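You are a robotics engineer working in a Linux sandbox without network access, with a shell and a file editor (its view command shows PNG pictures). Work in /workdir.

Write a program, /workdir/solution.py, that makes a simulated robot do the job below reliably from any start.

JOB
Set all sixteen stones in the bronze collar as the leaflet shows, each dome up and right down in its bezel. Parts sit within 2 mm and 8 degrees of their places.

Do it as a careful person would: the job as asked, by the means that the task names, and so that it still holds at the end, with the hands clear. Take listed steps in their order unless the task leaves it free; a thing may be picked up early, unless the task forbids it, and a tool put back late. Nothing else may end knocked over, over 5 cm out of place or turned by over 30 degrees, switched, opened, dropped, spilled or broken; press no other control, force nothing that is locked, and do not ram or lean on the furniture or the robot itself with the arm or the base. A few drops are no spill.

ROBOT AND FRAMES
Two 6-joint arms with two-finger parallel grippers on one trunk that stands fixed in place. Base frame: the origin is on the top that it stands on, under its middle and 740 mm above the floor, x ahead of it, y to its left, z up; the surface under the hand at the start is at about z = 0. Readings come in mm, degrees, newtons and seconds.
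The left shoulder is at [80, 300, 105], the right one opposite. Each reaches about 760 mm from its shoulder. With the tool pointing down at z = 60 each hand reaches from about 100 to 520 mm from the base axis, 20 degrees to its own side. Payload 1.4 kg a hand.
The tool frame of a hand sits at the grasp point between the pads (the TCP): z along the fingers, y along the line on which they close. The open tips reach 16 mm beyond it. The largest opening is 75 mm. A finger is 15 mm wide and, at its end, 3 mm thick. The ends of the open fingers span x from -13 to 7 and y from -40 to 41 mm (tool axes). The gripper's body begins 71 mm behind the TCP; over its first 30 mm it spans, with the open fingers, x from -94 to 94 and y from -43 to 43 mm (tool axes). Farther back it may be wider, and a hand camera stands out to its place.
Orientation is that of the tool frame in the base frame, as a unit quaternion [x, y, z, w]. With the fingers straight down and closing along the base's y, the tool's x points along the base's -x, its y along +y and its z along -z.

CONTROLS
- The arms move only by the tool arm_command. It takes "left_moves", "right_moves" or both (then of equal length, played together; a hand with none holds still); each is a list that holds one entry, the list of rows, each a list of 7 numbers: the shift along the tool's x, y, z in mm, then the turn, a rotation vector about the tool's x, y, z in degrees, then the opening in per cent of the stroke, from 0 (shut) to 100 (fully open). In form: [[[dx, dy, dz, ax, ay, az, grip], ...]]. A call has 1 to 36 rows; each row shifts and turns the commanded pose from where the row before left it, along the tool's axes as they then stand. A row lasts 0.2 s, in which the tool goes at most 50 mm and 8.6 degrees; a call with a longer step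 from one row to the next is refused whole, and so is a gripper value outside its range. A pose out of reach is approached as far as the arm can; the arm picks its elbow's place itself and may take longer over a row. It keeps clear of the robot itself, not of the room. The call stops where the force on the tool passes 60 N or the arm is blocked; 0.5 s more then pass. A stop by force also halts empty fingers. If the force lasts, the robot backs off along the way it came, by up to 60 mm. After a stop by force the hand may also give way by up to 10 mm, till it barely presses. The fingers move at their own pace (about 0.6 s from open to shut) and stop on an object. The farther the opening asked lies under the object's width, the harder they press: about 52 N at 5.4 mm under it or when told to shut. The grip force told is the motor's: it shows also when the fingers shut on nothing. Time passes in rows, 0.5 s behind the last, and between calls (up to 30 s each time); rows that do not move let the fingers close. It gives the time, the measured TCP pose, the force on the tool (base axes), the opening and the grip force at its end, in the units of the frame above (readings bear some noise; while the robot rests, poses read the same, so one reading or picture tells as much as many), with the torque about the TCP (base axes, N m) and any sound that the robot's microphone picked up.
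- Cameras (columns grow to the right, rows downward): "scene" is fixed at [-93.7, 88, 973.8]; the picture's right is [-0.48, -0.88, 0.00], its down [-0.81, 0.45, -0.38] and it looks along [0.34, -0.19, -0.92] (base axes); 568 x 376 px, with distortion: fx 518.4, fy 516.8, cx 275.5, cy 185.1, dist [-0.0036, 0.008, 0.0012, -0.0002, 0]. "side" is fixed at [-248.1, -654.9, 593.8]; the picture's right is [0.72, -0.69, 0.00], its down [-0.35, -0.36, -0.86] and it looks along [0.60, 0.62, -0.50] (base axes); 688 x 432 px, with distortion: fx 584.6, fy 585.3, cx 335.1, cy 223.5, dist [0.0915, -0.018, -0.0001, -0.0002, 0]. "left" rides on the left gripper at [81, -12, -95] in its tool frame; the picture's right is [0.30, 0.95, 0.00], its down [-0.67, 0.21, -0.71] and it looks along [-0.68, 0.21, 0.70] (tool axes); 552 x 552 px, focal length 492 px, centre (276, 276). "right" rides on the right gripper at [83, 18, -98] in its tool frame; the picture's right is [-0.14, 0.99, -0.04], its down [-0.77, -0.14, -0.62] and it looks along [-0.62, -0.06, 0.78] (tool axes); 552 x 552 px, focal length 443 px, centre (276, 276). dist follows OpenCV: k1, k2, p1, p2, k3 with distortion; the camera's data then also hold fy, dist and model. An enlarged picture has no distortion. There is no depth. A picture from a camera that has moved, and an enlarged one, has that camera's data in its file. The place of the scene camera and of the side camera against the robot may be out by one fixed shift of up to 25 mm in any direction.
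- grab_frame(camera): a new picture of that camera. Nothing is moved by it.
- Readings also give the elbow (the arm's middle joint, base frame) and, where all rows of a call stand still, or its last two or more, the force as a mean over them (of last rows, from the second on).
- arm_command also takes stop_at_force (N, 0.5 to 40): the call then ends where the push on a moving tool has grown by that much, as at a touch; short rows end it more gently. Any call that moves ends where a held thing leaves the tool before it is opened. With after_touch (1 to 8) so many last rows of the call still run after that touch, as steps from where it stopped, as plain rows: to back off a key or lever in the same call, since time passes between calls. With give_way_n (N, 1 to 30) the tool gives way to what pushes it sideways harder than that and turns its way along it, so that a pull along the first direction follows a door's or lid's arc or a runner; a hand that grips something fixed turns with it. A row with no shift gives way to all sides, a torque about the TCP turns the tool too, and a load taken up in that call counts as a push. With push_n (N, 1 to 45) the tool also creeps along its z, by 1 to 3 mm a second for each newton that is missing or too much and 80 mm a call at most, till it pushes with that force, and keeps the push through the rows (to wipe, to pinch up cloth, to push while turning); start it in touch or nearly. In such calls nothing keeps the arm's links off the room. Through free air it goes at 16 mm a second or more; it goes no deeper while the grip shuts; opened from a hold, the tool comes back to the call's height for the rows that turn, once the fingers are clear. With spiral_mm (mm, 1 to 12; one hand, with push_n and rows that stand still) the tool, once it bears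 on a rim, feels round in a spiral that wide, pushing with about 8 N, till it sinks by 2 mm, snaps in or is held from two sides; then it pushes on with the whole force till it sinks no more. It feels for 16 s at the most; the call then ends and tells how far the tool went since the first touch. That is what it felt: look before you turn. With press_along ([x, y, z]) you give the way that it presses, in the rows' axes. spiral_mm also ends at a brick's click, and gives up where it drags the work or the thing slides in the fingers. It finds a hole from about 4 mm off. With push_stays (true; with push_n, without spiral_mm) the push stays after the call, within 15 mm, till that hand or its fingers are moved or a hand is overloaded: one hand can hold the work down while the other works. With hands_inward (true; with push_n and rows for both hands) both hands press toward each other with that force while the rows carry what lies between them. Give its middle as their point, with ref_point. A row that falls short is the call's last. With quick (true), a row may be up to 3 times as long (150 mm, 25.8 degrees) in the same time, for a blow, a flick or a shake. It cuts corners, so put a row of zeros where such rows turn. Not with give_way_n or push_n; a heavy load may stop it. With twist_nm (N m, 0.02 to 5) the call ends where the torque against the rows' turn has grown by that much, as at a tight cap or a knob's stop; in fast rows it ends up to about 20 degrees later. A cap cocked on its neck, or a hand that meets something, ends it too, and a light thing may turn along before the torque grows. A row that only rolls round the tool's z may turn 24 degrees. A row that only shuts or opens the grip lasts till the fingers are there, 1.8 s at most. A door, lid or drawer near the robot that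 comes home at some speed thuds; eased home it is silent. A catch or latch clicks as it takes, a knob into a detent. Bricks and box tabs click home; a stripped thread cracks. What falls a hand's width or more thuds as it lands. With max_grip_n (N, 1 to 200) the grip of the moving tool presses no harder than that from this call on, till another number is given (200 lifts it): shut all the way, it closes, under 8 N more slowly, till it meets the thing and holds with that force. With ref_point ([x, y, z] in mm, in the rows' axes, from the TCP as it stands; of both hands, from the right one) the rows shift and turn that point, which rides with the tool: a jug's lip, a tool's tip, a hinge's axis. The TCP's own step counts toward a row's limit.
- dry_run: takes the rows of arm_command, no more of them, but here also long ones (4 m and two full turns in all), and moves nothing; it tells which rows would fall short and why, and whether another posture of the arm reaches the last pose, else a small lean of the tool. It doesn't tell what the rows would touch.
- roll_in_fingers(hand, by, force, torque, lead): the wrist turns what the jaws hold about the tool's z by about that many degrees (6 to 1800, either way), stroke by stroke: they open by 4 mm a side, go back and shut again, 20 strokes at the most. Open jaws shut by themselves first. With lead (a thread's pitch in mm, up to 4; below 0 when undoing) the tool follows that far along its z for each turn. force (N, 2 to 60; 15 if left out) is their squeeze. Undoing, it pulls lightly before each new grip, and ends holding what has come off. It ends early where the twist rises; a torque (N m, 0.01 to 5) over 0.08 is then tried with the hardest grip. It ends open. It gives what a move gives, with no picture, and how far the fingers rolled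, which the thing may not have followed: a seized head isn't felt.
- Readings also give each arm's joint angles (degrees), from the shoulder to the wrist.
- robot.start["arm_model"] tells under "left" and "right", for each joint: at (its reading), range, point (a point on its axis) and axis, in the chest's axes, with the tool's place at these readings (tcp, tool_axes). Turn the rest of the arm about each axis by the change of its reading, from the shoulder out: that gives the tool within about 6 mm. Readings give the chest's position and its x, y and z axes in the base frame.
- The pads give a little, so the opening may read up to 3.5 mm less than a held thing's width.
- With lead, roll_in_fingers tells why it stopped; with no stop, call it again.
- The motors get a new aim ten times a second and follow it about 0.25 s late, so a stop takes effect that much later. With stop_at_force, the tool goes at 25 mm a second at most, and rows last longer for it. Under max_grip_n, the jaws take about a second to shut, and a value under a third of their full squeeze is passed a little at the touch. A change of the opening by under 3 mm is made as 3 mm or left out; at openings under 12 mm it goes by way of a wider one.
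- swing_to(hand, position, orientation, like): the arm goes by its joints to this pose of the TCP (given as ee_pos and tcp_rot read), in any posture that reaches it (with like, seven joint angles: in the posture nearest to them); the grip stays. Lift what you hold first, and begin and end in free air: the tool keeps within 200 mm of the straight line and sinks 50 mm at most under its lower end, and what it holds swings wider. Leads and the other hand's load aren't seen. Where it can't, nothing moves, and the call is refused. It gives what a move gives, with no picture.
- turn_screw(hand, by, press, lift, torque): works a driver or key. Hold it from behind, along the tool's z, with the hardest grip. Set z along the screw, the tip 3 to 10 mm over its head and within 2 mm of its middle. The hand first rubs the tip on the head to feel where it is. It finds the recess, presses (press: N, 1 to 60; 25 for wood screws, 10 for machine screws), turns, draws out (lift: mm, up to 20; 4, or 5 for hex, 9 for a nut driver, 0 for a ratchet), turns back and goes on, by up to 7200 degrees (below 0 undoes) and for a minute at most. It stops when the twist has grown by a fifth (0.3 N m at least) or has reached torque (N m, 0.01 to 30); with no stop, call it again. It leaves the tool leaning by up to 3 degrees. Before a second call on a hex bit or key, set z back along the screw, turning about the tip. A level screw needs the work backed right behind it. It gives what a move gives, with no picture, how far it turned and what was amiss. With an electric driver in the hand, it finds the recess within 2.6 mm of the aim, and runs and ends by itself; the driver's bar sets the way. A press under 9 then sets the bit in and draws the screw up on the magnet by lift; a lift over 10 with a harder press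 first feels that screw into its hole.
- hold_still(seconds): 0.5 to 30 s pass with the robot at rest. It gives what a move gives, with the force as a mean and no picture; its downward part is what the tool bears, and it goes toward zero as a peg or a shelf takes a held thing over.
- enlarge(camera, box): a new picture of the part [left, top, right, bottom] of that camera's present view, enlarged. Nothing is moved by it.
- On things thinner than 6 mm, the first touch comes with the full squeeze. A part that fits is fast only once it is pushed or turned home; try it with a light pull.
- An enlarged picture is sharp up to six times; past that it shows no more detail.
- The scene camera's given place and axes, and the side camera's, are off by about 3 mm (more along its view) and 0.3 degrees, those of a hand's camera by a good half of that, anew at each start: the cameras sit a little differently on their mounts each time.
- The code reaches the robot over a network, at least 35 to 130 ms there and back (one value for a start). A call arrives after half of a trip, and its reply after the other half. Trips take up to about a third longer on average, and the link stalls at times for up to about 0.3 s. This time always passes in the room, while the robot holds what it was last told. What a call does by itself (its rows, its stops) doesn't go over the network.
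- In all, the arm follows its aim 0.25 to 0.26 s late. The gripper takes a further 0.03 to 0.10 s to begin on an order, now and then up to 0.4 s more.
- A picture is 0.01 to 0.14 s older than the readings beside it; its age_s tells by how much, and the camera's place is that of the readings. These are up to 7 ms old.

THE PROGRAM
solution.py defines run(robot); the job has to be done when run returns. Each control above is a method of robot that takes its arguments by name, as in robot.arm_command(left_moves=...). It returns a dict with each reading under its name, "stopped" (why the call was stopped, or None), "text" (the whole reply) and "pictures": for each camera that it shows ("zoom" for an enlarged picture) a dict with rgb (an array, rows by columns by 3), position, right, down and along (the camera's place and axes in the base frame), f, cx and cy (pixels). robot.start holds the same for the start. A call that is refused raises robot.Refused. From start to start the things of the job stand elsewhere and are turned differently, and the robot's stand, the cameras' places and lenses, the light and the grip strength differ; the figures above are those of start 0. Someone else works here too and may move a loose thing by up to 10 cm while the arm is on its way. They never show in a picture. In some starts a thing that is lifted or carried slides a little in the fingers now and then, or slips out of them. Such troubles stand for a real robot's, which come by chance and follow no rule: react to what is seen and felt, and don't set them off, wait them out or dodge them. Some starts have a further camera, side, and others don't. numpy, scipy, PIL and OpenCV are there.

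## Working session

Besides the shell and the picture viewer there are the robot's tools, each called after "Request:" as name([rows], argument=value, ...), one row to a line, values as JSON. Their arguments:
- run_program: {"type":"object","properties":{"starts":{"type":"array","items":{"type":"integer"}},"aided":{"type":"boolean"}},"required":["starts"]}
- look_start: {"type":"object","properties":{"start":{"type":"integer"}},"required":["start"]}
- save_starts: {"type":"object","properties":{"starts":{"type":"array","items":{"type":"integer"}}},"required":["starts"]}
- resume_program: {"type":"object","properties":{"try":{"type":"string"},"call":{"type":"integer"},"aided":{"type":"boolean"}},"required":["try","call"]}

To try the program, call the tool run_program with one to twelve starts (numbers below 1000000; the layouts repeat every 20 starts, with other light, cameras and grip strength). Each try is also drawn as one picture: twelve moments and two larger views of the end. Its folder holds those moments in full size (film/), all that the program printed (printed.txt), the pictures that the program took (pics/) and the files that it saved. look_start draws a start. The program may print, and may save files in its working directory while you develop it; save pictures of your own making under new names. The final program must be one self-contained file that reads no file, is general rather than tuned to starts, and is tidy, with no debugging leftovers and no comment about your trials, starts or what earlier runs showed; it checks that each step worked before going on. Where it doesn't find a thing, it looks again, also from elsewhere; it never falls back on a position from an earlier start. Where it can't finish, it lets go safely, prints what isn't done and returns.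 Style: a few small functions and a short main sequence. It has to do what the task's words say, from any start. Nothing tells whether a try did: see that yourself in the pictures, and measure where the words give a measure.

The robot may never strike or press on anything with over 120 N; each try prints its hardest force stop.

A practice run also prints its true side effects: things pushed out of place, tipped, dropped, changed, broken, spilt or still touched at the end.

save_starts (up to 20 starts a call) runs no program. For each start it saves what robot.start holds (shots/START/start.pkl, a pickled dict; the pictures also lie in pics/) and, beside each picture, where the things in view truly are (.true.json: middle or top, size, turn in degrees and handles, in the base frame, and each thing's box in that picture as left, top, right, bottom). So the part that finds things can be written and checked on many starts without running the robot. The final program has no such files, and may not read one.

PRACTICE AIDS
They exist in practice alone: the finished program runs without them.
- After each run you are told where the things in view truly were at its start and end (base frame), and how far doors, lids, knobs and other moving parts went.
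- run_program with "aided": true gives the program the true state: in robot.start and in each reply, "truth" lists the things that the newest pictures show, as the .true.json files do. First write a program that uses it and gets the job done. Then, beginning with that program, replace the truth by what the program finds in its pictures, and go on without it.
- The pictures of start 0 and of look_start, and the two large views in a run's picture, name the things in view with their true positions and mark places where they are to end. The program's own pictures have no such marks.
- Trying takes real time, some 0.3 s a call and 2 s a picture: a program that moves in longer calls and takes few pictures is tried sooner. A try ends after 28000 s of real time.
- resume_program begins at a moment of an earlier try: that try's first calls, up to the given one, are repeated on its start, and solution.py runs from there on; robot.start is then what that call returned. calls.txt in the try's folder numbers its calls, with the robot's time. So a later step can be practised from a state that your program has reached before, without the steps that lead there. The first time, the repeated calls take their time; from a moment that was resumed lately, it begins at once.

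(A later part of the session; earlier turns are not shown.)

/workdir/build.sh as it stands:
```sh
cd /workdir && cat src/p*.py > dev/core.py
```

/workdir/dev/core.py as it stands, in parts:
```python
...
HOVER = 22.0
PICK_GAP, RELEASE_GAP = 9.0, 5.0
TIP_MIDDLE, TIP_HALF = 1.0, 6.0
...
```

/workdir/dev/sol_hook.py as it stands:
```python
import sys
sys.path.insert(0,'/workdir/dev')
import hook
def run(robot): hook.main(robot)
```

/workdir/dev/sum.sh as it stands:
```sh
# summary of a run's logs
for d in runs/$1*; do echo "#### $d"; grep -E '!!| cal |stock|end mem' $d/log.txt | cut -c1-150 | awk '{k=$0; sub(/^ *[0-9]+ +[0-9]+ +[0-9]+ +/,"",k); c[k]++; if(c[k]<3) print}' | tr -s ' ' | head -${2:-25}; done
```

```bash
cd /workdir && sed -i 's/^PICK_GAP, RELEASE_GAP = 9.0, 5.0/FINGER_GAP = 9.0/; s/PICK_GAP/FINGER_GAP/g; s/RELEASE_GAP/FINGER_GAP/g' src/*.py && sh build.sh && grep -n FINGER_GAP dev/core.py | cut -c1-140; cat dev/sol_fault.py; cp dev/sol_hook.py solution.py; cat src/p4_collar.py src/p7_calibrate.py
```

```text
1371:FINGER_GAP = 9.0
1450:    costs = [awkwardness(arm, scene.collar @ seat @ grip, width + FINGER_GAP, boxes, least) for seat in seats]
1452:        if cost < limit and arm.can_work_at(scene.collar @ seat @ grip, width + FINGER_GAP):
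1467:            cost = hold.cost + awkwardness(arm, tool, hold.width + FINGER_GAP, boxes, least)
1472:            if cost < best.cost - 0.5 and arm.can_work_at(tool, hold.width + FINGER_GAP):
1572:    arm.set_opening(move.hold.width + FINGER_GAP)
1672:    let_go(arm, FINGER_GAP)
import sys
sys.path.insert(0,'/workdir/dev')
import hook
hook.FAULT[:]=.17,.12
def run(robot): hook.main(robot)
# ---------------------------------------------------------------- seeing the collar

def goldness(rgb):
    return (rgb[..., 1] - rgb[..., 2]) / (rgb[..., 1] + rgb[..., 2] + 12)


def peak_offset(values, index):
    """Sub-sample place of each row's peak."""
    rows = np.arange(len(index))
    a, b, c = (values[rows, index + i] for i in (-1, 0, 1))
    return np.clip(0.5 * (a - c) / np.minimum(a - 2 * b + c, -1e-6), -1, 1)


def edge_normals(view, points, normals, camera=None):
    """The normals of level edges, as they lie in the picture."""
    along = view.project(points + 0.1 * np.cross(UP, normals), camera) - view.project(points, camera)
    return unit(along)[:, ::-1] * (-1, 1)


def collar_edges(view, camera, scale, reach):
    """Search across the expected outline for the step from bronze to the dark pad."""
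    points = COLLAR_EDGE * scale
    uv = view.project(points, camera)
    normal = edge_normals(view, points, COLLAR_NORMAL, camera)
    steps = np.arange(-reach - 5, reach + 5.1, 0.5)
    lines = uv[:, None] + normal[:, None] * steps[:, None]
    rgb, shown = sample(view.rgb, lines), view.shows(lines)
    gold, level = goldness(rgb), rgb @ (0.4, 0.6, -0.7)
    fall = -ndimage.gaussian_filter1d(level, 1.5, axis=1, order=1)[:, 10:-10]
    inside, outside = np.s_[:, 2:-18], np.s_[:, 18:-2]
    score = fall / (np.abs(level[inside]) + 10) * shown[inside] * shown[outside]
    typical = np.percentile(gold[shown], 75) if shown.any() else 1.0
    score *= (gold[inside] - gold[outside] > 0.35 * typical) & (gold[inside] > 0.55 * typical)
    best = np.clip(score.argmax(1), 1, score.shape[1] - 2)
    found = score[np.arange(len(best)), best] > 0.02
    edge = uv + normal * (steps[best + 10] + 0.5 * peak_offset(fall, best))[:, None]
    return found, edge[found], normal[found], shown.all(1).sum()


def track_collar(view, collar, scale, reaches, doubt=30.0):
    """Refine the collar's pose in a picture; give it, its edge points and their share of those in view."""
    start, state = inv(collar) @ view.camera, np.zeros(8)
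    sigma = [doubt] * 3 + [doubt / 5] * 3 + [0.3, 0.15]
    for reach in reaches:
        camera = start @ untwist(state)
        found, edge, normal, expected = collar_edges(view, camera, scale, reach)
        if found.sum() < 25:
            return collar, 0, 0.0
        points = COLLAR_EDGE[found] * scale
        wall = np.outer(((camera[:3, 3] - points) * COLLAR_NORMAL[found]).sum(1) > 0, UP)
        for _ in range(4):
            miss, J = jacobian(lambda v: v[6] + (normal * (
                view.project(points - wall * v[7], start @ untwist(v)) - edge)).sum(1), state)
            noise = max(0.15, 1.5 * np.median(np.abs(miss)))
            weight = 1 / (noise ** 2 + (miss / 2) ** 2 + (miss / 3) ** 4 / noise ** 2)
            state = state + newton_step(miss, J, weight, state, sigma)
    count = int((np.abs(miss) < 0.8).sum())
    return view.camera @ inv(start @ untwist(state)), count, count / max(expected, 1)


def match_collar(view, plane, half, cell, shapes):
    """For each scale and yaw, how well and where the collar's shape matches on a plane."""
    xs = np.arange(-half, half, cell)
    gold = view.flatten(goldness(view.rgb) * (1 - view.hidden), plane, xs, xs)
    for scale, yaw in shapes:
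        pattern = np.zeros((101, 101), np.float32)
        for polygon, sign in ((PAD, -1), (COLLAR, 1)):
            corners = apply(turn(Z, yaw), lifted(polygon))[:, :2] * scale / cell + 50
            cv2.fillPoly(pattern, [np.round(corners * 16).astype(np.int32)], sign, shift=4)
        for sign in (1, -1):
            pattern[pattern == sign] /= (pattern == sign).sum()
        _, score, _, (i, j) = cv2.minMaxLoc(cv2.matchTemplate(gold, pattern, cv2.TM_CCORR))
        yield score, scale, plane @ shift(xs[i + 50], xs[j + 50], 0) @ turn(Z, yaw)


def best_track(view, matches):
    """Of these rough matches, the one that tracks best: pose, edge points, their share, and scale."""
    fits = [(*track_collar(view, guess, scale, (30, 20, 12, 6, 3, 3)), scale) for _, scale, guess in matches]
    return max(fits, key=lambda fit: fit[1])


def search_collar(view, scales, height):
    """Find the collar anywhere in a picture; give its pose and scale, or None."""
    matches = match_collar(view, shift(300, 0, height), 460, 4, product(scales, range(0, 360, 7)))
    collar, _, _, scale = best_track(view, sorted(matches, key=lambda match: -match[0])[:8])
    collar, count, share, _ = best_track(view, [(0, scale, collar @ turn(Z, SCALLOP * i)) for i in range(-3, 4)])
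    if count < 0.6 * len(COLLAR_EDGE) or share < 0.82 or angle_between(collar[:3, Z], UP) > 12:
        return None
    return collar, scale


def fit_calibration(arms, sightings, collar, scale):
    """Fit the arms' errors and the collar's pose and scale to all sightings; give these two, and the misfit."""
    sigma = np.concatenate([[100, 100, 20, 30, 0.1]] + [Arm.ERROR_SIGMA] * len(arms))
    prior = np.r_[collar[:2, 3], 28, heading(collar), 1, np.zeros(len(sigma) - 5)]
    x = np.concatenate([collar[:3, 3], [heading(collar), scale]] + [arm.errors for arm in arms])
    focus = shift(0, -50, 220)

    def misses(x):
        errors, result = dict(zip(arms, np.split(x[5:], len(arms)))), []
        for arm, joints, play, seen in sightings:
            camera = shift(*x[:3]) @ turn(Z, x[3]) @ pose(seen[:3, :3], seen[:3, 3] * x[4])
            model = arm.camera_at(joints, play, errors[arm])
            result.append(twist(inv(model @ focus) @ camera @ focus) / (0.4, 0.4, 0.4, 0.1, 0.1, 0.1))
        return np.concatenate(result)

    for softness in (1e3, 10, 3):
        miss, J = jacobian(misses, x)
        x = x + newton_step(miss, J, 1 / np.hypot(1, miss / softness), x - prior, sigma)
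    for arm, errors in zip(arms, np.split(x[5:], len(arms))):
        arm.errors = errors
    misfit = max(np.sqrt(np.mean(misses(x) ** 2)), *(np.linalg.norm(arm.errors[:2]) / 5 for arm in arms))
    return shift(*x[:3]) @ turn(Z, x[3]), x[4], misfit


# ---------------------------------------------------------------- calibration

def find_collar(scene, arms):
    """Look for the collar from one side after another; give the view, the collar's pose and its scale."""
    known = scene.collar is not None
    middle = apply(scene.collar, COLLAR_MIDDLE) if known else np.array([290.0, -30, 30])
    reaches = (330, 420, 280) if known else (420, 350, 290)
    for out, aside, arm, reach in product((0.4, 0.9, -0.2), (0, -70, 70), arms, reaches):
        if aim_camera(scene, arm, middle + (0, aside, 0), reach, toward((-0.3, out * arm.side, 1))):
            view = arm.look()
            view.hide(scene.bodies(), 0)
            if found := search_collar(view, [scene.scale] if known else (0.9, 1, 1.1), middle[Z]):
                return view, *found
    raise Trouble("the collar was not found")


def spread_postures(scene, arm, count):
    """Postures that show the collar and differ as much as may be."""
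    middle, boxes = apply(scene.collar, COLLAR_MIDDLE), scene.obstacles()
    tools = [arm.gazing(middle, rotation, reach) for rotation, reach in zip(GAZES, cycle((200, 280, 360)))]
    postures = [arm.solve(tool) for tool in tools if tool[Z, Z] < -0.8 and 100 < tool[Z, 3] < 260]
    postures = [q for q in postures if joint_room(q) > 0 and clearance(arm, q, STROKE, boxes) > 40]
    chosen = [arm.joints()]
    for _ in range(min(count, len(postures))):
        chosen.append(max(postures, key=lambda q: np.linalg.norm((chosen - q) * (2, 1, 1, 1, 1.5, 0.5), axis=1).min()))
    return chosen[1:]


def calibrate_arm(scene, arm, sightings):
    def learn(view, collar, scale):
        seen = inv(collar) @ view.camera
        sightings.append((arm, view.joints, view.play, pose(seen[:3, :3], seen[:3, 3] / scale)))
        scene.collar, scene.scale, misfit = fit_calibration(scene.arms, sightings, collar, scale)
        return misfit

    misfits = [learn(*find_collar(scene, [arm]))]
    postures = spread_postures(scene, arm, 12)
    while postures:
        if reach_posture(scene, arm, postures.pop(int(np.argmin(np.abs(postures - arm.joints()).max(1))))):
            view = arm.look()
            matches = match_collar(view, scene.collar, 250, 4, product([scene.scale], (-5, 0, 5)))
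            collar, count, share, _ = best_track(view, [(0, scene.scale, scene.collar), *matches])
            if count > 150 and share > 0.7:
                misfits.append(learn(view, collar, scene.scale))
    if len(misfits) < 8 or misfits[-1] > 2.5:
        raise Trouble(f"the {arm.hand} arm could not be calibrated")


def fingertip_offset(arm):
    """How far the fingertips are seen from their expected places, in the tool's axes."""
    rows, sides = [], []
    for body in finger_bodies(arm.read("width"))[0:6:3]:
        corner, tip = body[2], body[body[:, X] > -10]
        view = arm.look(apply(arm.tool(), corner))
        view.camera, view.hidden = arm.eye, 0 * view.hidden
        fit = search([Sighting(view, RUBBER, corner)], tip - corner, [np.eye(4)], corner, (7, 7, 0), 1, 0.3)[0]
        ray = unit(fit.pose[:3, 3] - arm.eye[:3, 3])
        rows.append(np.eye(3) - np.outer(ray, ray))
        sides.append(rows[-1] @ (arm.eye[:3, 3] - corner))
    return np.linalg.lstsq(np.vstack(rows), np.concatenate(sides), rcond=None)[0]


def calibrate_eye(scene, arm):
    """Find the camera's place against the fingers; two looks before different backgrounds must agree."""
    offsets = []
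    for x, y in product((240, 290, 340), (410, 360, 310)):
        travel(scene, arm, shift(x, y * arm.side, 150) @ turn(Y, -15) @ DOWN)
        offset = fingertip_offset(arm)
        for other in offsets:
            if np.linalg.norm(offset - other) < 0.6:
                arm.eye = shift(*-(offset + other) / 2) @ arm.eye
                return
        offsets.append(offset)
    raise Trouble("the fingertips were not found")


def calibrate(scene):
    sightings, scene.collar = [], None
    for arm in scene.arms:
        arm.errors = np.zeros_like(arm.errors)
    for arm in scene.arms:
        calibrate_arm(scene, arm, sightings)
        calibrate_eye(scene, arm)


def relocate_collar(scene):
    """See whether the block still stands where it did."""
    view, collar, _ = find_collar(scene, [scene.working] if scene.working.load else scene.nearest_arms((0, 0)))
    middle = view.at_height(view.project(apply(collar, COLLAR_MIDDLE)), scene.collar[Z, 3])
    level = shift(*middle) @ turn(Z, heading(collar)) @ shift(*-COLLAR_MIDDLE)
    if distance(level, scene.collar) > 3.5 or abs(heading(inv(level) @ scene.collar)) > 1:
        scene.collar = level


# ---------------------------------------------------------------- the leaflet

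LEAFLET_WIDTH, LEAFLET_HEIGHT, LEAFLET_LEAN = 420, 300, 30
# On the sheet, from the middle of its lower edge: each panel's top left corner, and the plan in the last one.
PANELS = np.array([(-202 + 101 * column, 271 - 88 * row) for row in range(3) for column in range(4)])
STEP_ICON, PLAN_ORIGIN, PLAN_SCALE = np.array([90.2, -9.0]), np.array([151.7, 62.0]), 0.32


def locate_leaflet(scene, views):
    """The sheet's pose, from the pattern of its panels."""
    xs, ys = np.arange(-500, 500, 2.0), np.arange(0, 272, 2.0)
    pattern = np.zeros((len(ys), LEAFLET_WIDTH // 2 + 1), np.float32)
    for number, (x, y) in enumerate((PANELS + (LEAFLET_WIDTH // 2, 0)) // 2):
        y += 3 * (number >= 10)
        pattern[y - 41:y - 11, x + 3:x + 49] = 2 if number in (0, 10, 11) else 1
    pattern -= pattern.mean()
    levels = [np.log(view.rgb[..., 2] + 10) for view in views]
    inks = [(ndimage.grey_closing(level, 120) - level) * (1 - view.hidden) for view, level in zip(views, levels)]

    def match(x, yaw):
        sheet = shift(x, 0, scene.table() + 2) @ turn(Z, yaw - 90) @ turn(X, 90 - LEAFLET_LEAN)
        ink = sum(view.flatten(ink, sheet, xs, ys) for view, ink in zip(views, inks))
        scores = cv2.matchTemplate(ink, pattern, cv2.TM_CCORR)[0]
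        return scores.max(), x, yaw, sheet @ shift(xs[scores.argmax()] + LEAFLET_WIDTH / 2, 0, 0)

    x, yaw = 470, 0
    for step, count in ((14, 7), (4, 3), (1, 3)):
        steps = step * np.arange(-count, count + 1)
        _, x, yaw, sheet = max((match(x + a, yaw + b / 5) for a, b in product(steps, steps)), key=lambda m: m[0])
    return sheet


def printed_kind(views, point, size):
    """The kind of stone whose colour is printed at a point, or None."""
    for view in views:
        uv = view.project(point) + view.px_per_mm(point) * size * grid(*[np.linspace(-1, 1, 5)] * 2)[None]
        if view.shows(uv).all():
            hue, saturation, _ = cv2.cvtColor(np.median(sample(view.rgb, uv), 1)[None], cv2.COLOR_RGB2HSV)[0, 0]
            nearest = min(KINDS, key=lambda kind: abs((hue - KINDS[kind][0] + 180) % 360 - 180))
            return nearest if saturation > 0.25 else HOWLITE
    return None


def printed_bezels(scene, close, views, sheet):
    """The bezels in the order of the steps; empty unless these agree with the plan in the close view."""
    _, _, drawn = next(match_collar(close, sheet @ shift(*PLAN_ORIGIN, 0), 60, 1, [(PLAN_SCALE, 0)]))
    plan, ordered = [], []
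    for cut, radius, angle in STEPS:
        for angle in sorted({angle, -angle}):
            kind = printed_kind([close], apply(drawn, lifted(PLAN_SCALE * polar(radius, angle))), 1)
            plan.append(Bezel(kind, cut, turn(Z, angle) @ shift(0, -radius * scene.scale, HALF_HEIGHT * scene.scale)))
    for (cut, _, angle), panel in zip(STEPS, PANELS[1:]):
        kind = printed_kind(views, apply(sheet, lifted(panel + STEP_ICON)), 3)
        step = [bezel for bezel in plan if kind and (bezel.kind, bezel.cut) == (kind, cut) and bezel not in ordered]
        if len(step) != (2 if angle else 1):
            return []
        ordered += step
    return ordered


def paper_white(view):
    pixels = cv2.blur(view.rgb, (3, 3)).reshape(-1, 3)
    white = np.median(pixels[pixels.min(1) >= np.percentile(pixels.min(1), 93)], 0)
    return white / white.mean()


def read_leaflet(scene):
    """Find the leaflet, balance the cameras on its paper, and read which stone goes where, and when."""
    views, plans = [], []
    sheet = shift(470, -20, 0) @ turn(Z, -90) @ turn(X, 90 - LEAFLET_LEAN)
    for (aside, height), arm in product(((0.35, 0.4), (0.15, 0.8), (0.6, 0.2), (0, 0.6)), scene.arms[::-1]):
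        point, side = apply(sheet, (0, LEAFLET_HEIGHT * height, 0)), toward((-1, aside * arm.side, 0.5))
        if not any(aim_camera(scene, arm, point, reach, side) for reach in (480, 420)):
            continue
        arm.white = np.ones(3)
        arm.white = paper_white(arm.look())
        views.insert(0, arm.look())
        sheet = locate_leaflet(scene, views)
        plans.append(arm.look(apply(sheet, lifted(PLAN_ORIGIN)), 80))
        scene.bezels = max((printed_bezels(scene, plan, views, sheet) for plan in plans), key=len)
        if scene.bezels and len(views) > 1:
            scene.leaflet = box(sheet, (-LEAFLET_WIDTH / 2 - 3, -10, -150), (LEAFLET_WIDTH / 2 + 3, LEAFLET_HEIGHT, 3))
            return
    raise Trouble("the leaflet could not be read")
```

Request:
run_program(starts=[223,240,241,242,244,245,246,247,248,251])

```text
start 223: the program ran to its end; ended at 1432 s after 1179 calls; force stops 0; side effects: none; picture: runs/031_start223/film.png
truly, at the start (base frame, mm): collar setting block middle [323.0, -13.0, 11.0], turned -87.0 degrees; carnelian oval middle [450.0, -259.0, 8.0], turned -73.0 degrees; amethyst oval middle [413.0, -338.0, 0.0], turned 46.0 degrees; malachite drop middle [271.0, 205.0, 8.0], turned 14.0 degrees; turquoise drop middle [305.0, -312.0, 8.0], turned 178.0 degrees; large lapis drop middle [348.0, 312.0, 0.0], turned 79.0 degrees; turquoise drop middle [313.0, -262.0, 8.0], turned 175.0 degrees; malachite drop middle [254.0, -208.0, 8.0], turned -14.0 degrees; amethyst oval middle [427.0, 262.0, 8.0], turned 147.0 degrees; carnelian oval middle [195.0, 163.0, 0.0], turned 173.0 degrees; malachite cabochon middle [359.0, -218.0, 8.0], turned -72.0 degrees; lapis square middle [461.0, -335.0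, 0.0], turned -130.0 degrees; amber square middle [282.0, 311.0, 3.0], turned -32.0 degrees; howlite hexagon middle [366.0, -355.0, 1.0], turned 28.0 degrees; amber square middle [359.0, 186.0, 8.0], turned 5.0 degrees; lapis square middle [237.0, 176.0, 8.0], turned 90.0 degrees
truly, at the end (base frame, mm): collar setting block middle [323.0, -13.0, 11.0], turned -87.0 degrees; carnelian oval middle [372.0, -121.0, 33.0], turned -3.0 degrees; amethyst oval middle [332.0, -111.0, 33.0], turned 156.0 degrees; malachite drop middle [299.0, -89.0, 33.0], turned -45.0 degrees; turquoise drop middle [272.0, 24.0, 33.0], turned -108.0 degrees; large lapis drop middle [267.0, -16.0, 33.0], turned -87.0 degrees; turquoise drop middle [276.0, -55.0, 33.0], turned -66.0 degrees; malachite drop middle [292.0, 60.0, 33.0], turned -129.0 degrees; amethyst oval middle [323.0, 86.0, 33.0], turned 30.0 degrees; carnelian oval middle [360.0, 99.0, 33.0], turned -171.0 degrees; malachite cabochon middle [370.0, -81.0, 33.0], turned -20.0 degrees; lapis square middle [339.0, -70.0, 33.0], turned -33.0 degrees; amber square middle [316.0, -46.0, 33.0], turned 120.0 degrees; howlite hexagon middle [307.0, -14.0, 33.0], turned 33.0 degrees; amber square middle [313.0, 19.0, 33.0], turned -24.0 degrees; lapis square middle [333.0, 45.0, 33.0], turned 129.0 degrees
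All sixteen stones are set.

start 240: the program ran to its end; ended at 1667 s after 1301 calls; force stops 0; side effects: none; picture: runs/031_start240/film.png
truly, at the start (base frame, mm): collar setting block middle [294.0, -38.0, 19.0], turned -84.0 degrees; carnelian oval middle [148.0, 177.0, 17.0], turned -125.0 degrees; amethyst oval middle [219.0, -274.0, 17.0], turned -155.0 degrees; malachite drop middle [408.0, -384.0, 8.0], turned -122.0 degrees; turquoise drop middle [258.0, -247.0, 17.0], turned -69.0 degrees; large lapis drop middle [308.0, 192.0, 17.0], turned 122.0 degrees; turquoise drop middle [325.0, -328.0, 17.0], turned -104.0 degrees; malachite drop middle [320.0, -273.0, 17.0], turned -162.0 degrees; amethyst oval middle [156.0, 278.0, 8.0], turned -154.0 degrees; carnelian oval middle [358.0, 209.0, 17.0], turned 5.0 degrees; malachite cabochon middle [395.0, -201.0, 8.0], turned 87.0 degrees; lapis square middle [149.0, 236.0, 17.0], turned 130.0 degrees; amber square middle [241.0, -310.0, 17.0], turned 94.0 degrees; howlite hexagon middle [391.0, -263.0, 17.0], turned 80.0 degrees; amber square middle [346.0, 249.0, 17.0], turned -178.0 degrees; lapis square middle [337.0, 274.0, 17.0], turned -46.0 degrees
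truly, at the end (base frame, mm): collar setting block middle [294.0, -38.0, 19.0], turned -84.0 degrees; carnelian oval middle [349.0, -144.0, 41.0], turned 0.0 degrees; amethyst oval middle [288.0, 63.0, 41.0], turned 33.0 degrees; malachite drop middle [274.0, -115.0, 41.0], turned -42.0 degrees; turquoise drop middle [249.0, -83.0, 41.0], turned -63.0 degrees; large lapis drop middle [238.0, -43.0, 41.0], turned -84.0 degrees; turquoise drop middle [241.0, -3.0, 41.0], turned -105.0 degrees; malachite drop middle [258.0, 34.0, 41.0], turned -126.0 degrees; amethyst oval middle [309.0, -137.0, 41.0], turned 159.0 degrees; carnelian oval middle [326.0, 78.0, 41.0], turned 12.0 degrees; malachite cabochon middle [345.0, -103.0, 41.0], turned -163.0 degrees; lapis square middle [314.0, -94.0, 41.0], turned 150.0 degrees; amber square middle [283.0, -6.0, 41.0], turned 159.0 degrees; howlite hexagon middle [278.0, -39.0, 41.0], turned -144.0 degrees; amber square middle [290.0, -71.0, 41.0], turned 123.0 degrees; lapis square middle [302.0, 21.0, 41.0], turned -138.0 degrees
All sixteen stones are set.

start 241: the program ran to its end; ended at 1675 s after 1315 calls; force stops 0; side effects: none; picture: runs/031_start241/film.png
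truly, at the start (base frame, mm): collar setting block middle [284.0, -57.0, 16.0], turned 8.0 degrees; carnelian oval middle [389.0, 222.0, 14.0], turned 129.0 degrees; amethyst oval middle [307.0, -364.0, 10.0], turned -18.0 degrees; malachite drop middle [228.0, -325.0, 14.0], turned -59.0 degrees; turquoise drop middle [378.0, 181.0, 14.0], turned -19.0 degrees; large lapis drop middle [421.0, 278.0, 14.0], turned -88.0 degrees; turquoise drop middle [225.0, 317.0, 6.0], turned 53.0 degrees; malachite drop middle [406.0, -218.0, 10.0], turned 11.0 degrees; amethyst oval middle [357.0, -348.0, 14.0], turned -31.0 degrees; carnelian oval middle [301.0, -332.0, 14.0], turned 44.0 degrees; malachite cabochon middle [388.0, 264.0, 14.0], turned -107.0 degrees; lapis square middle [340.0, 174.0, 14.0], turned 44.0 degrees; amber square middle [268.0, -257.0, 14.0], turned 104.0 degrees; howlite hexagon middle [393.0, -309.0, 14.0], turned 175.0 degrees; amber square middle [238.0, 184.0, 14.0], turned -128.0 degrees; lapis square middle [326.0, -271.0, 14.0], turned 159.0 degrees
truly, at the end (base frame, mm): collar setting block middle [284.0, -57.0, 16.0], turned 8.0 degrees; carnelian oval middle [378.0, -4.0, 36.0], turned 92.0 degrees; amethyst oval middle [373.0, -41.0, 36.0], turned 71.0 degrees; malachite drop middle [221.0, -91.0, 36.0], turned -35.0 degrees; turquoise drop middle [254.0, -106.0, 36.0], turned -12.0 degrees; large lapis drop middle [291.0, -107.0, 36.0], turned 8.0 degrees; turquoise drop middle [326.0, -96.0, 36.0], turned 29.0 degrees; malachite drop middle [354.0, -73.0, 36.0], turned 50.0 degrees; amethyst oval middle [194.0, -65.0, 36.0], turned -55.0 degrees; carnelian oval middle [179.0, -31.0, 36.0], turned 104.0 degrees; malachite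 cabochon middle [216.0, -26.0, 36.0], turned 175.0 degrees; lapis square middle [335.0, -38.0, 36.0], turned 61.0 degrees; amber square middle [256.0, -68.0, 36.0], turned 161.0 degrees; howlite hexagon middle [286.0, -71.0, 36.0], turned -112.0 degrees; amber square middle [315.0, -61.0, 36.0], turned -55.0 degrees; lapis square middle [231.0, -52.0, 36.0], turned 133.0 degrees
All sixteen stones are set.

start 242: the program ran to its end; ended at 1998 s after 1472 calls; force stops 0; side effects: none; picture: runs/031_start242/film.png
truly, at the start (base frame, mm): collar setting block middle [306.0, -99.0, 14.0], turned -91.0 degrees; carnelian oval middle [364.0, 153.0, 13.0], turned 78.0 degrees; amethyst oval middle [288.0, -397.0, 13.0], turned 89.0 degrees; malachite drop middle [352.0, -386.0, 13.0], turned 157.0 degrees; turquoise drop middle [336.0, -321.0, 13.0], turned -74.0 degrees; large lapis drop middle [439.0, 231.0, 4.0], turned 133.0 degrees; turquoise drop middle [227.0, -380.0, 13.0], turned 115.0 degrees; malachite drop middle [373.0, 100.0, 13.0], turned 41.0 degrees; amethyst oval middle [217.0, -315.0, 13.0], turned 98.0 degrees; carnelian oval middle [189.0, 94.0, 4.0], turned 23.0 degrees; malachite cabochon middle [446.0, -390.0, 4.0], turned 45.0 degrees; lapis square middle [256.0, 221.0, 13.0], turned -126.0 degrees; amber square middle [320.0, 132.0, 13.0], turned -133.0 degrees; howlite hexagon middle [294.0, -358.0, 13.0], turned -127.0 degrees; amber square middle [277.0, -306.0, 13.0], turned -28.0 degrees; lapis square middle [191.0, 138.0, 4.0], turned 172.0 degrees
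truly, at the end (base frame, mm): collar setting block middle [306.0, -99.0, 14.0], turned -91.0 degrees; carnelian oval middle [345.0, -204.0, 35.0], turned 173.0 degrees; amethyst oval middle [312.0, -5.0, 35.0], turned 27.0 degrees; malachite drop middle [281.0, -28.0, 35.0], turned -134.0 degrees; turquoise drop middle [260.0, -61.0, 35.0], turned -112.0 degrees; large lapis drop middle [253.0, -98.0, 35.0], turned -91.0 degrees; turquoise drop middle [259.0, -136.0, 35.0], turned -70.0 degrees; malachite drop middle [279.0, -169.0, 35.0], turned -49.0 degrees; amethyst oval middle [309.0, -193.0, 35.0], turned 153.0 degrees; carnelian oval middle [349.0, 5.0, 35.0], turned 5.0 degrees; malachite cabochon middle [349.0, -33.0, 35.0], turned 0.0 degrees; amber square middle [298.0, -130.0, 35.0], turned -154.0 degrees; howlite hexagon middle [291.0, -99.0, 35.0], turned -151.0 degrees; amber square middle [298.0, -69.0, 35.0], turned -28.0 degrees; lapis square middle [318.0, -154.0, 35.0], turned 53.0 degrees; malachite cabochon middle [347.0, -166.0, 35.0], turned -64.0 degrees
All sixteen stones are set.

start 244: the program ran to its end; ended at 1778 s after 1394 calls; force stops 0; side effects: none; picture: runs/031_start244/film.png
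truly, at the start (base frame, mm): collar setting block middle [299.0, 58.0, 8.0], turned -178.0 degrees; amethyst oval middle [390.0, -179.0, 7.0], turned -49.0 degrees; carnelian oval middle [385.0, -100.0, 7.0], turned -124.0 degrees; malachite drop middle [332.0, -159.0, 7.0], turned 125.0 degrees; turquoise drop middle [481.0, -227.0, -2.0], turned 160.0 degrees; large lapis drop middle [379.0, 382.0, 7.0], turned -16.0 degrees; turquoise drop middle [228.0, 344.0, -2.0], turned 48.0 degrees; malachite drop middle [286.0, -146.0, 7.0], turned -55.0 degrees; carnelian oval middle [406.0, 318.0, 7.0], turned -119.0 degrees; amethyst oval middle [451.0, 413.0, -2.0], turned -98.0 degrees; malachite cabochon middle [323.0, -237.0, -2.0], turned -54.0 degrees; lapis square middle [274.0, 385.0, 7.0], turned 54.0 degrees; amber square middle [241.0, 293.0, 7.0], turned 151.0 degrees; howlite hexagon middle [422.0, -151.0, 7.0], turned 61.0 degrees; amber square middle [450.0, -134.0, 7.0], turned 154.0 degrees; lapis square middle [343.0, 355.0, 7.0], turned -110.0 degrees
truly, at the end (base frame, mm): collar setting block middle [299.0, 58.0, 8.0], turned -178.0 degrees; amethyst oval middle [203.0, 17.0, 27.0], turned -94.0 degrees; carnelian oval middle [212.0, 51.0, 27.0], turned 65.0 degrees; malachite drop middle [233.0, 81.0, 27.0], turned -136.0 degrees; turquoise drop middle [332.0, 102.0, 27.0], turned 161.0 degrees; large lapis drop middle [297.0, 108.0, 27.0], turned -178.0 degrees; turquoise drop middle [263.0, 100.0, 27.0], turned -157.0 degrees; malachite drop middle [363.0, 85.0, 27.0], turned 139.0 degrees; carnelian oval middle [386.0, 57.0, 27.0], turned -61.0 degrees; amethyst oval middle [397.0, 24.0, 27.0], turned 99.0 degrees; malachite cabochon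 middle [361.0, 22.0, 27.0], turned -32.0 degrees; lapis square middle [249.0, 45.0, 27.0], turned 56.0 degrees; amber square middle [327.0, 66.0, 27.0], turned 155.0 degrees; howlite hexagon middle [298.0, 73.0, 27.0], turned 62.0 degrees; amber square middle [270.0, 64.0, 27.0], turned 29.0 degrees; lapis square middle [349.0, 48.0, 27.0], turned -142.0 degrees
All sixteen stones are set.

start 245: the program ran to its end; ended at 1864 s after 1734 calls; force stops 0; side effects: none; picture: runs/031_start245/film.png
truly, at the start (base frame, mm): collar setting block middle [318.0, -28.0, 16.0], turned -86.0 degrees; carnelian oval middle [306.0, -336.0, 15.0], turned 57.0 degrees; amethyst oval middle [358.0, -342.0, 15.0], turned -19.0 degrees; malachite drop middle [210.0, -317.0, 15.0], turned -161.0 degrees; turquoise drop middle [432.0, 265.0, 15.0], turned -168.0 degrees; large lapis drop middle [399.0, 170.0, 15.0], turned 47.0 degrees; turquoise drop middle [400.0, 232.0, 15.0], turned -84.0 degrees; malachite drop middle [213.0, -232.0, 15.0], turned 122.0 degrees; amethyst oval middle [367.0, -260.0, 15.0], turned -71.0 degrees; carnelian oval middle [197.0, 208.0, 6.0], turned -19.0 degrees; malachite cabochon middle [257.0, 247.0, 15.0], turned -124.0 degrees; lapis square middle [258.0, -284.0, 15.0], turned 127.0 degrees; amber square middle [326.0, 176.0, 15.0], turned 11.0 degrees; howlite hexagon middle [416.0, -309.0, 15.0], turned 101.0 degrees; amber square middle [296.0, 198.0, 15.0], turned 178.0 degrees; lapis square middle [330.0, -311.0, 15.0], turned 105.0 degrees
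truly, at the end (base frame, mm): collar setting block middle [238.0, 2.0, 16.0], turned -85.0 degrees; carnelian oval middle [269.0, 105.0, 36.0], turned -169.0 degrees; amethyst oval middle [250.0, -87.0, 36.0], turned 159.0 degrees; malachite drop middle [207.0, 67.0, 36.0], turned -127.0 degrees; turquoise drop middle [197.0, -38.0, 36.0], turned -63.0 degrees; large lapis drop middle [188.0, -3.0, 36.0], turned -85.0 degrees; turquoise drop middle [191.0, 34.0, 36.0], turned -108.0 degrees; malachite drop middle [219.0, -67.0, 36.0], turned -43.0 degrees; amethyst oval middle [234.0, 92.0, 36.0], turned 32.0 degrees; carnelian oval middle [286.0, -94.0, 36.0], turned 0.0 degrees; malachite cabochon middle [272.0, 69.0, 36.0], turned 124.0 degrees; lapis square middle [255.0, -48.0, 36.0], turned -121.0 degrees; amber square middle [228.0, 30.0, 36.0], turned 68.0 degrees; howlite hexagon middle [224.0, 1.0, 36.0], turned 35.0 degrees; amber square middle [233.0, -28.0, 36.0], turned 122.0 degrees; lapis square middle [245.0, 55.0, 36.0], turned -139.0 degrees
All sixteen stones are set.

start 246: the program ran to its end; ended at 1450 s after 1227 calls; force stops 0; side effects: none; picture: runs/031_start246/film.png
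truly, at the start (base frame, mm): collar setting block middle [287.0, -12.0, 13.0], turned 171.0 degrees; carnelian oval middle [339.0, -240.0, 10.0], turned 11.0 degrees; amethyst oval middle [412.0, 215.0, 10.0], turned 96.0 degrees; malachite drop middle [400.0, -259.0, 10.0], turned -28.0 degrees; turquoise drop middle [287.0, -181.0, 1.0], turned -165.0 degrees; large lapis drop middle [223.0, 325.0, 1.0], turned 0.0 degrees; turquoise drop middle [198.0, 169.0, 1.0], turned -49.0 degrees; malachite drop middle [234.0, -243.0, 10.0], turned -27.0 degrees; amethyst oval middle [440.0, 326.0, 1.0], turned 29.0 degrees; carnelian oval middle [220.0, -288.0, 10.0], turned -30.0 degrees; malachite cabochon middle [355.0, -295.0, 10.0], turned 47.0 degrees; lapis square middle [439.0, -185.0, 1.0], turned 1.0 degrees; amber square middle [228.0, 185.0, 10.0], turned 133.0 degrees; howlite hexagon middle [450.0, -229.0, 1.0], turned 44.0 degrees; amber square middle [312.0, 168.0, 1.0], turned -9.0 degrees; lapis square middle [402.0, 260.0, 10.0], turned -40.0 degrees
truly, at the end (base frame, mm): collar setting block middle [287.0, -12.0, 13.0], turned 171.0 degrees; carnelian oval middle [171.0, -37.0, 35.0], turned 75.0 degrees; amethyst oval middle [384.0, -32.0, 35.0], turned -72.0 degrees; malachite drop middle [365.0, 4.0, 35.0], turned 129.0 degrees; turquoise drop middle [256.0, 43.0, 35.0], turned -168.0 degrees; large lapis drop middle [296.0, 43.0, 35.0], turned 171.0 degrees; turquoise drop middle [334.0, 30.0, 35.0], turned 149.0 degrees; malachite drop middle [219.0, 27.0, 35.0], turned -147.0 degrees; amethyst oval middle [189.0, -1.0, 35.0], turned 53.0 degrees; carnelian oval middle [389.0, -72.0, 35.0], turned -93.0 degrees; malachite cabochon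 middle [349.0, -66.0, 35.0], turned 78.0 degrees; lapis square middle [342.0, -34.0, 35.0], turned -63.0 degrees; amber square middle [256.0, 2.0, 35.0], turned 18.0 degrees; howlite hexagon middle [290.0, 4.0, 35.0], turned 111.0 degrees; amber square middle [320.0, -9.0, 35.0], turned 54.0 degrees; lapis square middle [228.0, -16.0, 35.0], turned -45.0 degrees
All sixteen stones are set.

start 247: the program ran to its end; ended at 1788 s after 1419 calls; force stops 0; side effects: none; picture: runs/031_start247/film.png
truly, at the start (base frame, mm): collar setting block middle [317.0, -124.0, 14.0], turned -97.0 degrees; carnelian oval middle [327.0, -445.0, 5.0], turned -74.0 degrees; amethyst oval middle [281.0, -316.0, 14.0], turned 75.0 degrees; malachite drop middle [361.0, -419.0, 14.0], turned 143.0 degrees; turquoise drop middle [207.0, -350.0, 14.0], turned 160.0 degrees; large lapis drop middle [329.0, 170.0, 14.0], turned -2.0 degrees; turquoise drop middle [290.0, 184.0, 14.0], turned 57.0 degrees; malachite drop middle [391.0, 130.0, 14.0], turned -48.0 degrees; amethyst oval middle [332.0, -342.0, 14.0], turned 130.0 degrees; carnelian oval middle [388.0, 61.0, 5.0], turned 61.0 degrees; malachite cabochon middle [362.0, -351.0, 14.0], turned -7.0 degrees; lapis square middle [453.0, -402.0, 4.0], turned -1.0 degrees; amber square middle [219.0, 211.0, 5.0], turned 26.0 degrees; howlite hexagon middle [406.0, -329.0, 14.0], turned -30.0 degrees; amber square middle [449.0, 187.0, 5.0], turned -179.0 degrees; lapis square middle [343.0, 125.0, 14.0], turned 149.0 degrees
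truly, at the end (base frame, mm): collar setting block middle [317.0, -124.0, 14.0], turned -97.0 degrees; carnelian oval middle [343.0, -224.0, 34.0], turned -14.0 degrees; amethyst oval middle [332.0, -38.0, 34.0], turned -160.0 degrees; malachite drop middle [302.0, -56.0, 34.0], turned -140.0 degrees; turquoise drop middle [280.0, -84.0, 34.0], turned -119.0 degrees; large lapis drop middle [269.0, -118.0, 34.0], turned -98.0 degrees; turquoise drop middle [270.0, -153.0, 34.0], turned -76.0 degrees; malachite drop middle [285.0, -185.0, 34.0], turned -55.0 degrees; amethyst oval middle [310.0, -210.0, 34.0], turned 146.0 degrees; carnelian oval middle [367.0, -32.0, 34.0], turned -1.0 degrees; malachite cabochon middle [363.0, -68.0, 34.0], turned 52.0 degrees; lapis square middle [323.0, -175.0, 34.0], turned -43.0 degrees; amber square middle [314.0, -95.0, 34.0], turned 146.0 degrees; howlite hexagon middle [303.0, -122.0, 34.0], turned -98.0 degrees; amber square middle [307.0, -151.0, 34.0], turned 110.0 degrees; lapis square middle [335.0, -76.0, 34.0], turned 29.0 degrees
All sixteen stones are set.

start 248: the program ran to its end; ended at 1701 s after 1380 calls; force stops 0; side effects: none; picture: runs/031_start248/film.png
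truly, at the start (base frame, mm): collar setting block middle [296.0, -102.0, 17.0], turned -90.0 degrees; amethyst oval middle [343.0, -368.0, 15.0], turned -12.0 degrees; carnelian oval middle [205.0, -357.0, 15.0], turned -174.0 degrees; malachite drop middle [234.0, -383.0, 15.0], turned 83.0 degrees; turquoise drop middle [188.0, 132.0, 15.0], turned -95.0 degrees; large lapis drop middle [308.0, 201.0, 15.0], turned -99.0 degrees; turquoise drop middle [165.0, 211.0, 5.0], turned -100.0 degrees; malachite drop middle [284.0, -412.0, 15.0], turned -75.0 degrees; carnelian oval middle [395.0, -376.0, 15.0], turned -91.0 degrees; amethyst oval middle [391.0, 216.0, 15.0], turned -86.0 degrees; malachite cabochon middle [253.0, 109.0, 15.0], turned 3.0 degrees; lapis square middle [313.0, -334.0, 15.0], turned 173.0 degrees; amber square middle [270.0, 138.0, 15.0], turned -136.0 degrees; howlite hexagon middle [337.0, -404.0, 15.0], turned -64.0 degrees; amber square middle [324.0, 76.0, 6.0], turned -28.0 degrees; lapis square middle [272.0, -375.0, 15.0], turned -169.0 degrees
truly, at the end (base frame, mm): collar setting block middle [296.0, -102.0, 17.0], turned -90.0 degrees; amethyst oval middle [341.0, -214.0, 39.0], turned 174.0 degrees; carnelian oval middle [301.0, -202.0, 39.0], turned -27.0 degrees; malachite drop middle [268.0, -28.0, 39.0], turned -132.0 degrees; turquoise drop middle [246.0, -62.0, 39.0], turned -111.0 degrees; large lapis drop middle [239.0, -103.0, 39.0], turned -90.0 degrees; turquoise drop middle [246.0, -143.0, 39.0], turned -69.0 degrees; malachite drop middle [268.0, -178.0, 39.0], turned -48.0 degrees; carnelian oval middle [300.0, -2.0, 39.0], turned 27.0 degrees; amethyst oval middle [339.0, 10.0, 39.0], turned -174.0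 degrees; malachite cabochon middle [340.0, -31.0, 39.0], turned -105.0 degrees; lapis square middle [309.0, -160.0, 39.0], turned 144.0 degrees; amber square middle [287.0, -70.0, 39.0], turned -27.0 degrees; howlite hexagon middle [279.0, -103.0, 39.0], turned -29.0 degrees; amber square middle [288.0, -135.0, 39.0], turned -63.0 degrees; lapis square middle [309.0, -44.0, 39.0], turned -54.0 degrees
All sixteen stones are set.

start 251: the program ran to its end; ended at 2231 s after 1842 calls; force stops 0; side effects: none; picture: runs/031_start251/film.png
truly, at the start (base frame, mm): collar setting block middle [251.0, -7.0, 16.0], turned -97.0 degrees; amethyst oval middle [322.0, -224.0, 15.0], turned -165.0 degrees; carnelian oval middle [259.0, -176.0, 5.0], turned 68.0 degrees; malachite drop middle [169.0, -266.0, 15.0], turned -143.0 degrees; turquoise drop middle [214.0, -280.0, 15.0], turned 23.0 degrees; large lapis drop middle [340.0, 205.0, 15.0], turned -167.0 degrees; turquoise drop middle [265.0, 327.0, 5.0], turned -18.0 degrees; malachite drop middle [132.0, -208.0, 5.0], turned 55.0 degrees; carnelian oval middle [219.0, 335.0, 5.0], turned 13.0 degrees; amethyst oval middle [403.0, 285.0, 15.0], turned 71.0 degrees; malachite cabochon middle [197.0, -161.0, 5.0], turned 170.0 degrees; lapis square middle [370.0, -183.0, 5.0], turned -12.0 degrees; amber square middle [384.0, 270.0, 15.0], turned 142.0 degrees; howlite hexagon middle [307.0, -314.0, 15.0], turned 142.0 degrees; amber square middle [204.0, 242.0, 15.0], turned 106.0 degrees; lapis square middle [226.0, 215.0, 15.0], turned -28.0 degrees
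truly, at the end (base frame, mm): collar setting block middle [251.0, -7.0, 16.0], turned -97.0 degrees; amethyst oval middle [280.0, -117.0, 37.0], turned 168.0 degrees; carnelian oval middle [244.0, -102.0, 37.0], turned 146.0 degrees; malachite drop middle [233.0, 66.0, 37.0], turned -139.0 degrees; turquoise drop middle [200.0, -40.0, 37.0], turned -75.0 degrees; large lapis drop middle [198.0, -1.0, 37.0], turned -96.0 degrees; turquoise drop middle [209.0, 36.0, 37.0], turned -118.0 degrees; malachite drop middle [217.0, -75.0, 37.0], turned -55.0 degrees; carnelian oval middle [266.0, 86.0, 37.0], turned -160.0 degrees; amethyst oval middle [305.0, 93.0, 37.0], turned -1.0 degrees; malachite cabochon middle [300.0, 54.0, 37.0], turned -48.0 degrees; lapis square middle [257.0, -63.0, 37.0], turned -43.0 degrees; amber square middle [240.0, -37.0, 37.0], turned 20.0 degrees; howlite hexagon middle [236.0, -6.0, 37.0], turned 143.0 degrees; amber square middle [247.0, 24.0, 37.0], turned 147.0 degrees; lapis square middle [269.0, 46.0, 37.0], turned 29.0 degrees
All sixteen stones are set.
```

```bash
cd /workdir && sh dev/sum.sh 031 22 | grep -v "end mem"
```

```text
#### runs/031_start223
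 135 142 9 cal 1.057 (371.5 -19.9 27.4 t0 h-89) [array([-0.78, 0.67, -1.54]), array([-1.27, 1.19, 1.09])] (26, 0.83)
 473 676 80 stock 16 trays 2 missing []
#### runs/031_start240
 130 150 9 cal 1.065 (338.8 -35.6 36.4 t0 h-85) [array([ 0.29, 0.32, -2.19]), array([ 0.67, 2.07, -0.34])] (26, 0.82)
 539 817 89 stock 16 trays 2 missing []
#### runs/031_start241
 130 143 9 cal 0.959 (284.8 -13.2 28.8 t0 h6) [array([-0.73, 1.94, 0.7 ]), array([-4.62, -1.03, 0.57])] (26, 1.05)
 527 829 84 stock 16 trays 2 missing []
#### runs/031_start242
 130 153 9 cal 0.998 (369.2 -95.8 27.4 t0 h-91) [array([ 0.49, -0.65, -0.22]), array([-0.71, -1.54, -1.35])] (26, 0.83)
 679 1079 134 stock 15 trays 2 missing ['amber']
#### runs/031_start244
 128 131 9 cal 0.926 (303.8 20.2 21.0 t0 h-176) [array([-3.06, 1.26, 3.35]), array([-0.97, 0.25, -1.61])] (26, 0.77)
 180 199 16 !! FORCE right [-10.3, 20.0, -8.1]
 180 199 16 !! MISS [ 13.7 -43.6 -12.3 6. -0.2 1.2] [-51. 16. 73. 84. 61. 93.] 16 lo [-51. -12. 73. 78. 61. 7.] hi [-34. 16. 104
 180 199 16 !! TROUBLE take_stock a move fell short
 180 199 16 PRINT take_stock: a move fell short
 617 904 118 stock 15 trays 2 missing ['howlite']
1214 1590 134 !! TROUBLE pick the fingers did not get round the stone
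1216 1594 134 !! MISS [ 0.8 -0.7 9.1 0.1 0.5 0.1] [-13. 42. 59. 79. 92. -21.] 8 lo [-13. 41. 59. 68. 92. -21.] hi [-13. 42. 70. 79. 
#### runs/031_start245
 55 62 2 !! TROUBLE calibrate the left arm could not be calibrated
 192 213 11 cal 0.956 (284.3 13.1 31.2 t0 h-83) [array([ 1.77, 1.05, -1.64]), array([-1.61, -0.93, -1.71])] (26, 0.75)
 584 870 88 stock 16 trays 2 missing []
 739 968 89 !! NOT SEATED amber-squa 0.37 fl 0.36 seen 0.74 [ 0.2 0.1 -0.1 0.1 0.1 0.2]
#### runs/031_start246
 128 136 9 cal 1.058 (271.7 -63.9 29.6 t0 h171) [array([ 1.65, 0.01, -1.62]), array([-3.24, 0.39, 0.11])] (26, 0.72)
 524 754 87 stock 16 trays 2 missing []
#### runs/031_start247
 129 140 9 cal 0.925 (359.4 -123.4 29.4 t0 h-96) [array([ 1.41, -2.43, -1.09]), array([ 0.54, 1.82, -5.76])] (26, 0.69)
 536 794 92 stock 16 trays 2 missing []
 873 1176 104 !! NOT SEATED malac-cabo 0.17 fl 0.07 seen 0.65 [ 0.1 -0.4 -0.1 -0. -0.1 -0. ]
 879 1181 105 !! NOT SEATED malac-cabo 0.30 fl 0.37 seen 0.60 [ 0.1 -0.6 0. 0.3 0.1 -0. ]
 884 1187 105 !! NOT SEATED malac-cabo 0.11 fl -0.08 seen 0.61 [ 0. -0.2 -0.1 -0. -0. -0. ]
 889 1196 105 !! NOT SEATED malac-cabo 0.16 fl -0.14 seen 0.60 [ 0.1 0. 0. 0. -0.1 0. ]
 901 1213 108 !! UNSET
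1317 1692 123 !! TROUBLE pick the fingers did not get round the stone
1319 1695 123 !! MISS [ 2.1 0.1 9.3 0.4 0.3 -0. ] [-31. 10. 102. 64. 96. 41.] 8 lo [-31. 10. 102. 51. 96. 41.] hi [-31. 13. 111. 64. 
#### runs/031_start248
 130 139 9 cal 1.069 (355.3 -107.1 31.3 t0 h-91) [array([ 0.83, -0.99, 0.75]), array([-1.45, 0. , -2.3 ])] (26, 1.14)
 539 793 95 stock 15 trays 2 missing ['turquoise']
#### runs/031_start251
 130 154 9 cal 1.012 (302.5 -15.3 31.0 t0 h-97) [array([ 0.24, -0.06, 0.86]), array([-0.73, 0.56, -0.23])] (26, 0.81)
 664 1041 129 stock 16 trays 2 missing []
1789 2185 171 !! NOT SEATED amber-squa 0.46 fl 0.16 seen 0.55 [ 0.3 0.3 -0. 0. 0.1 -0. ]
```

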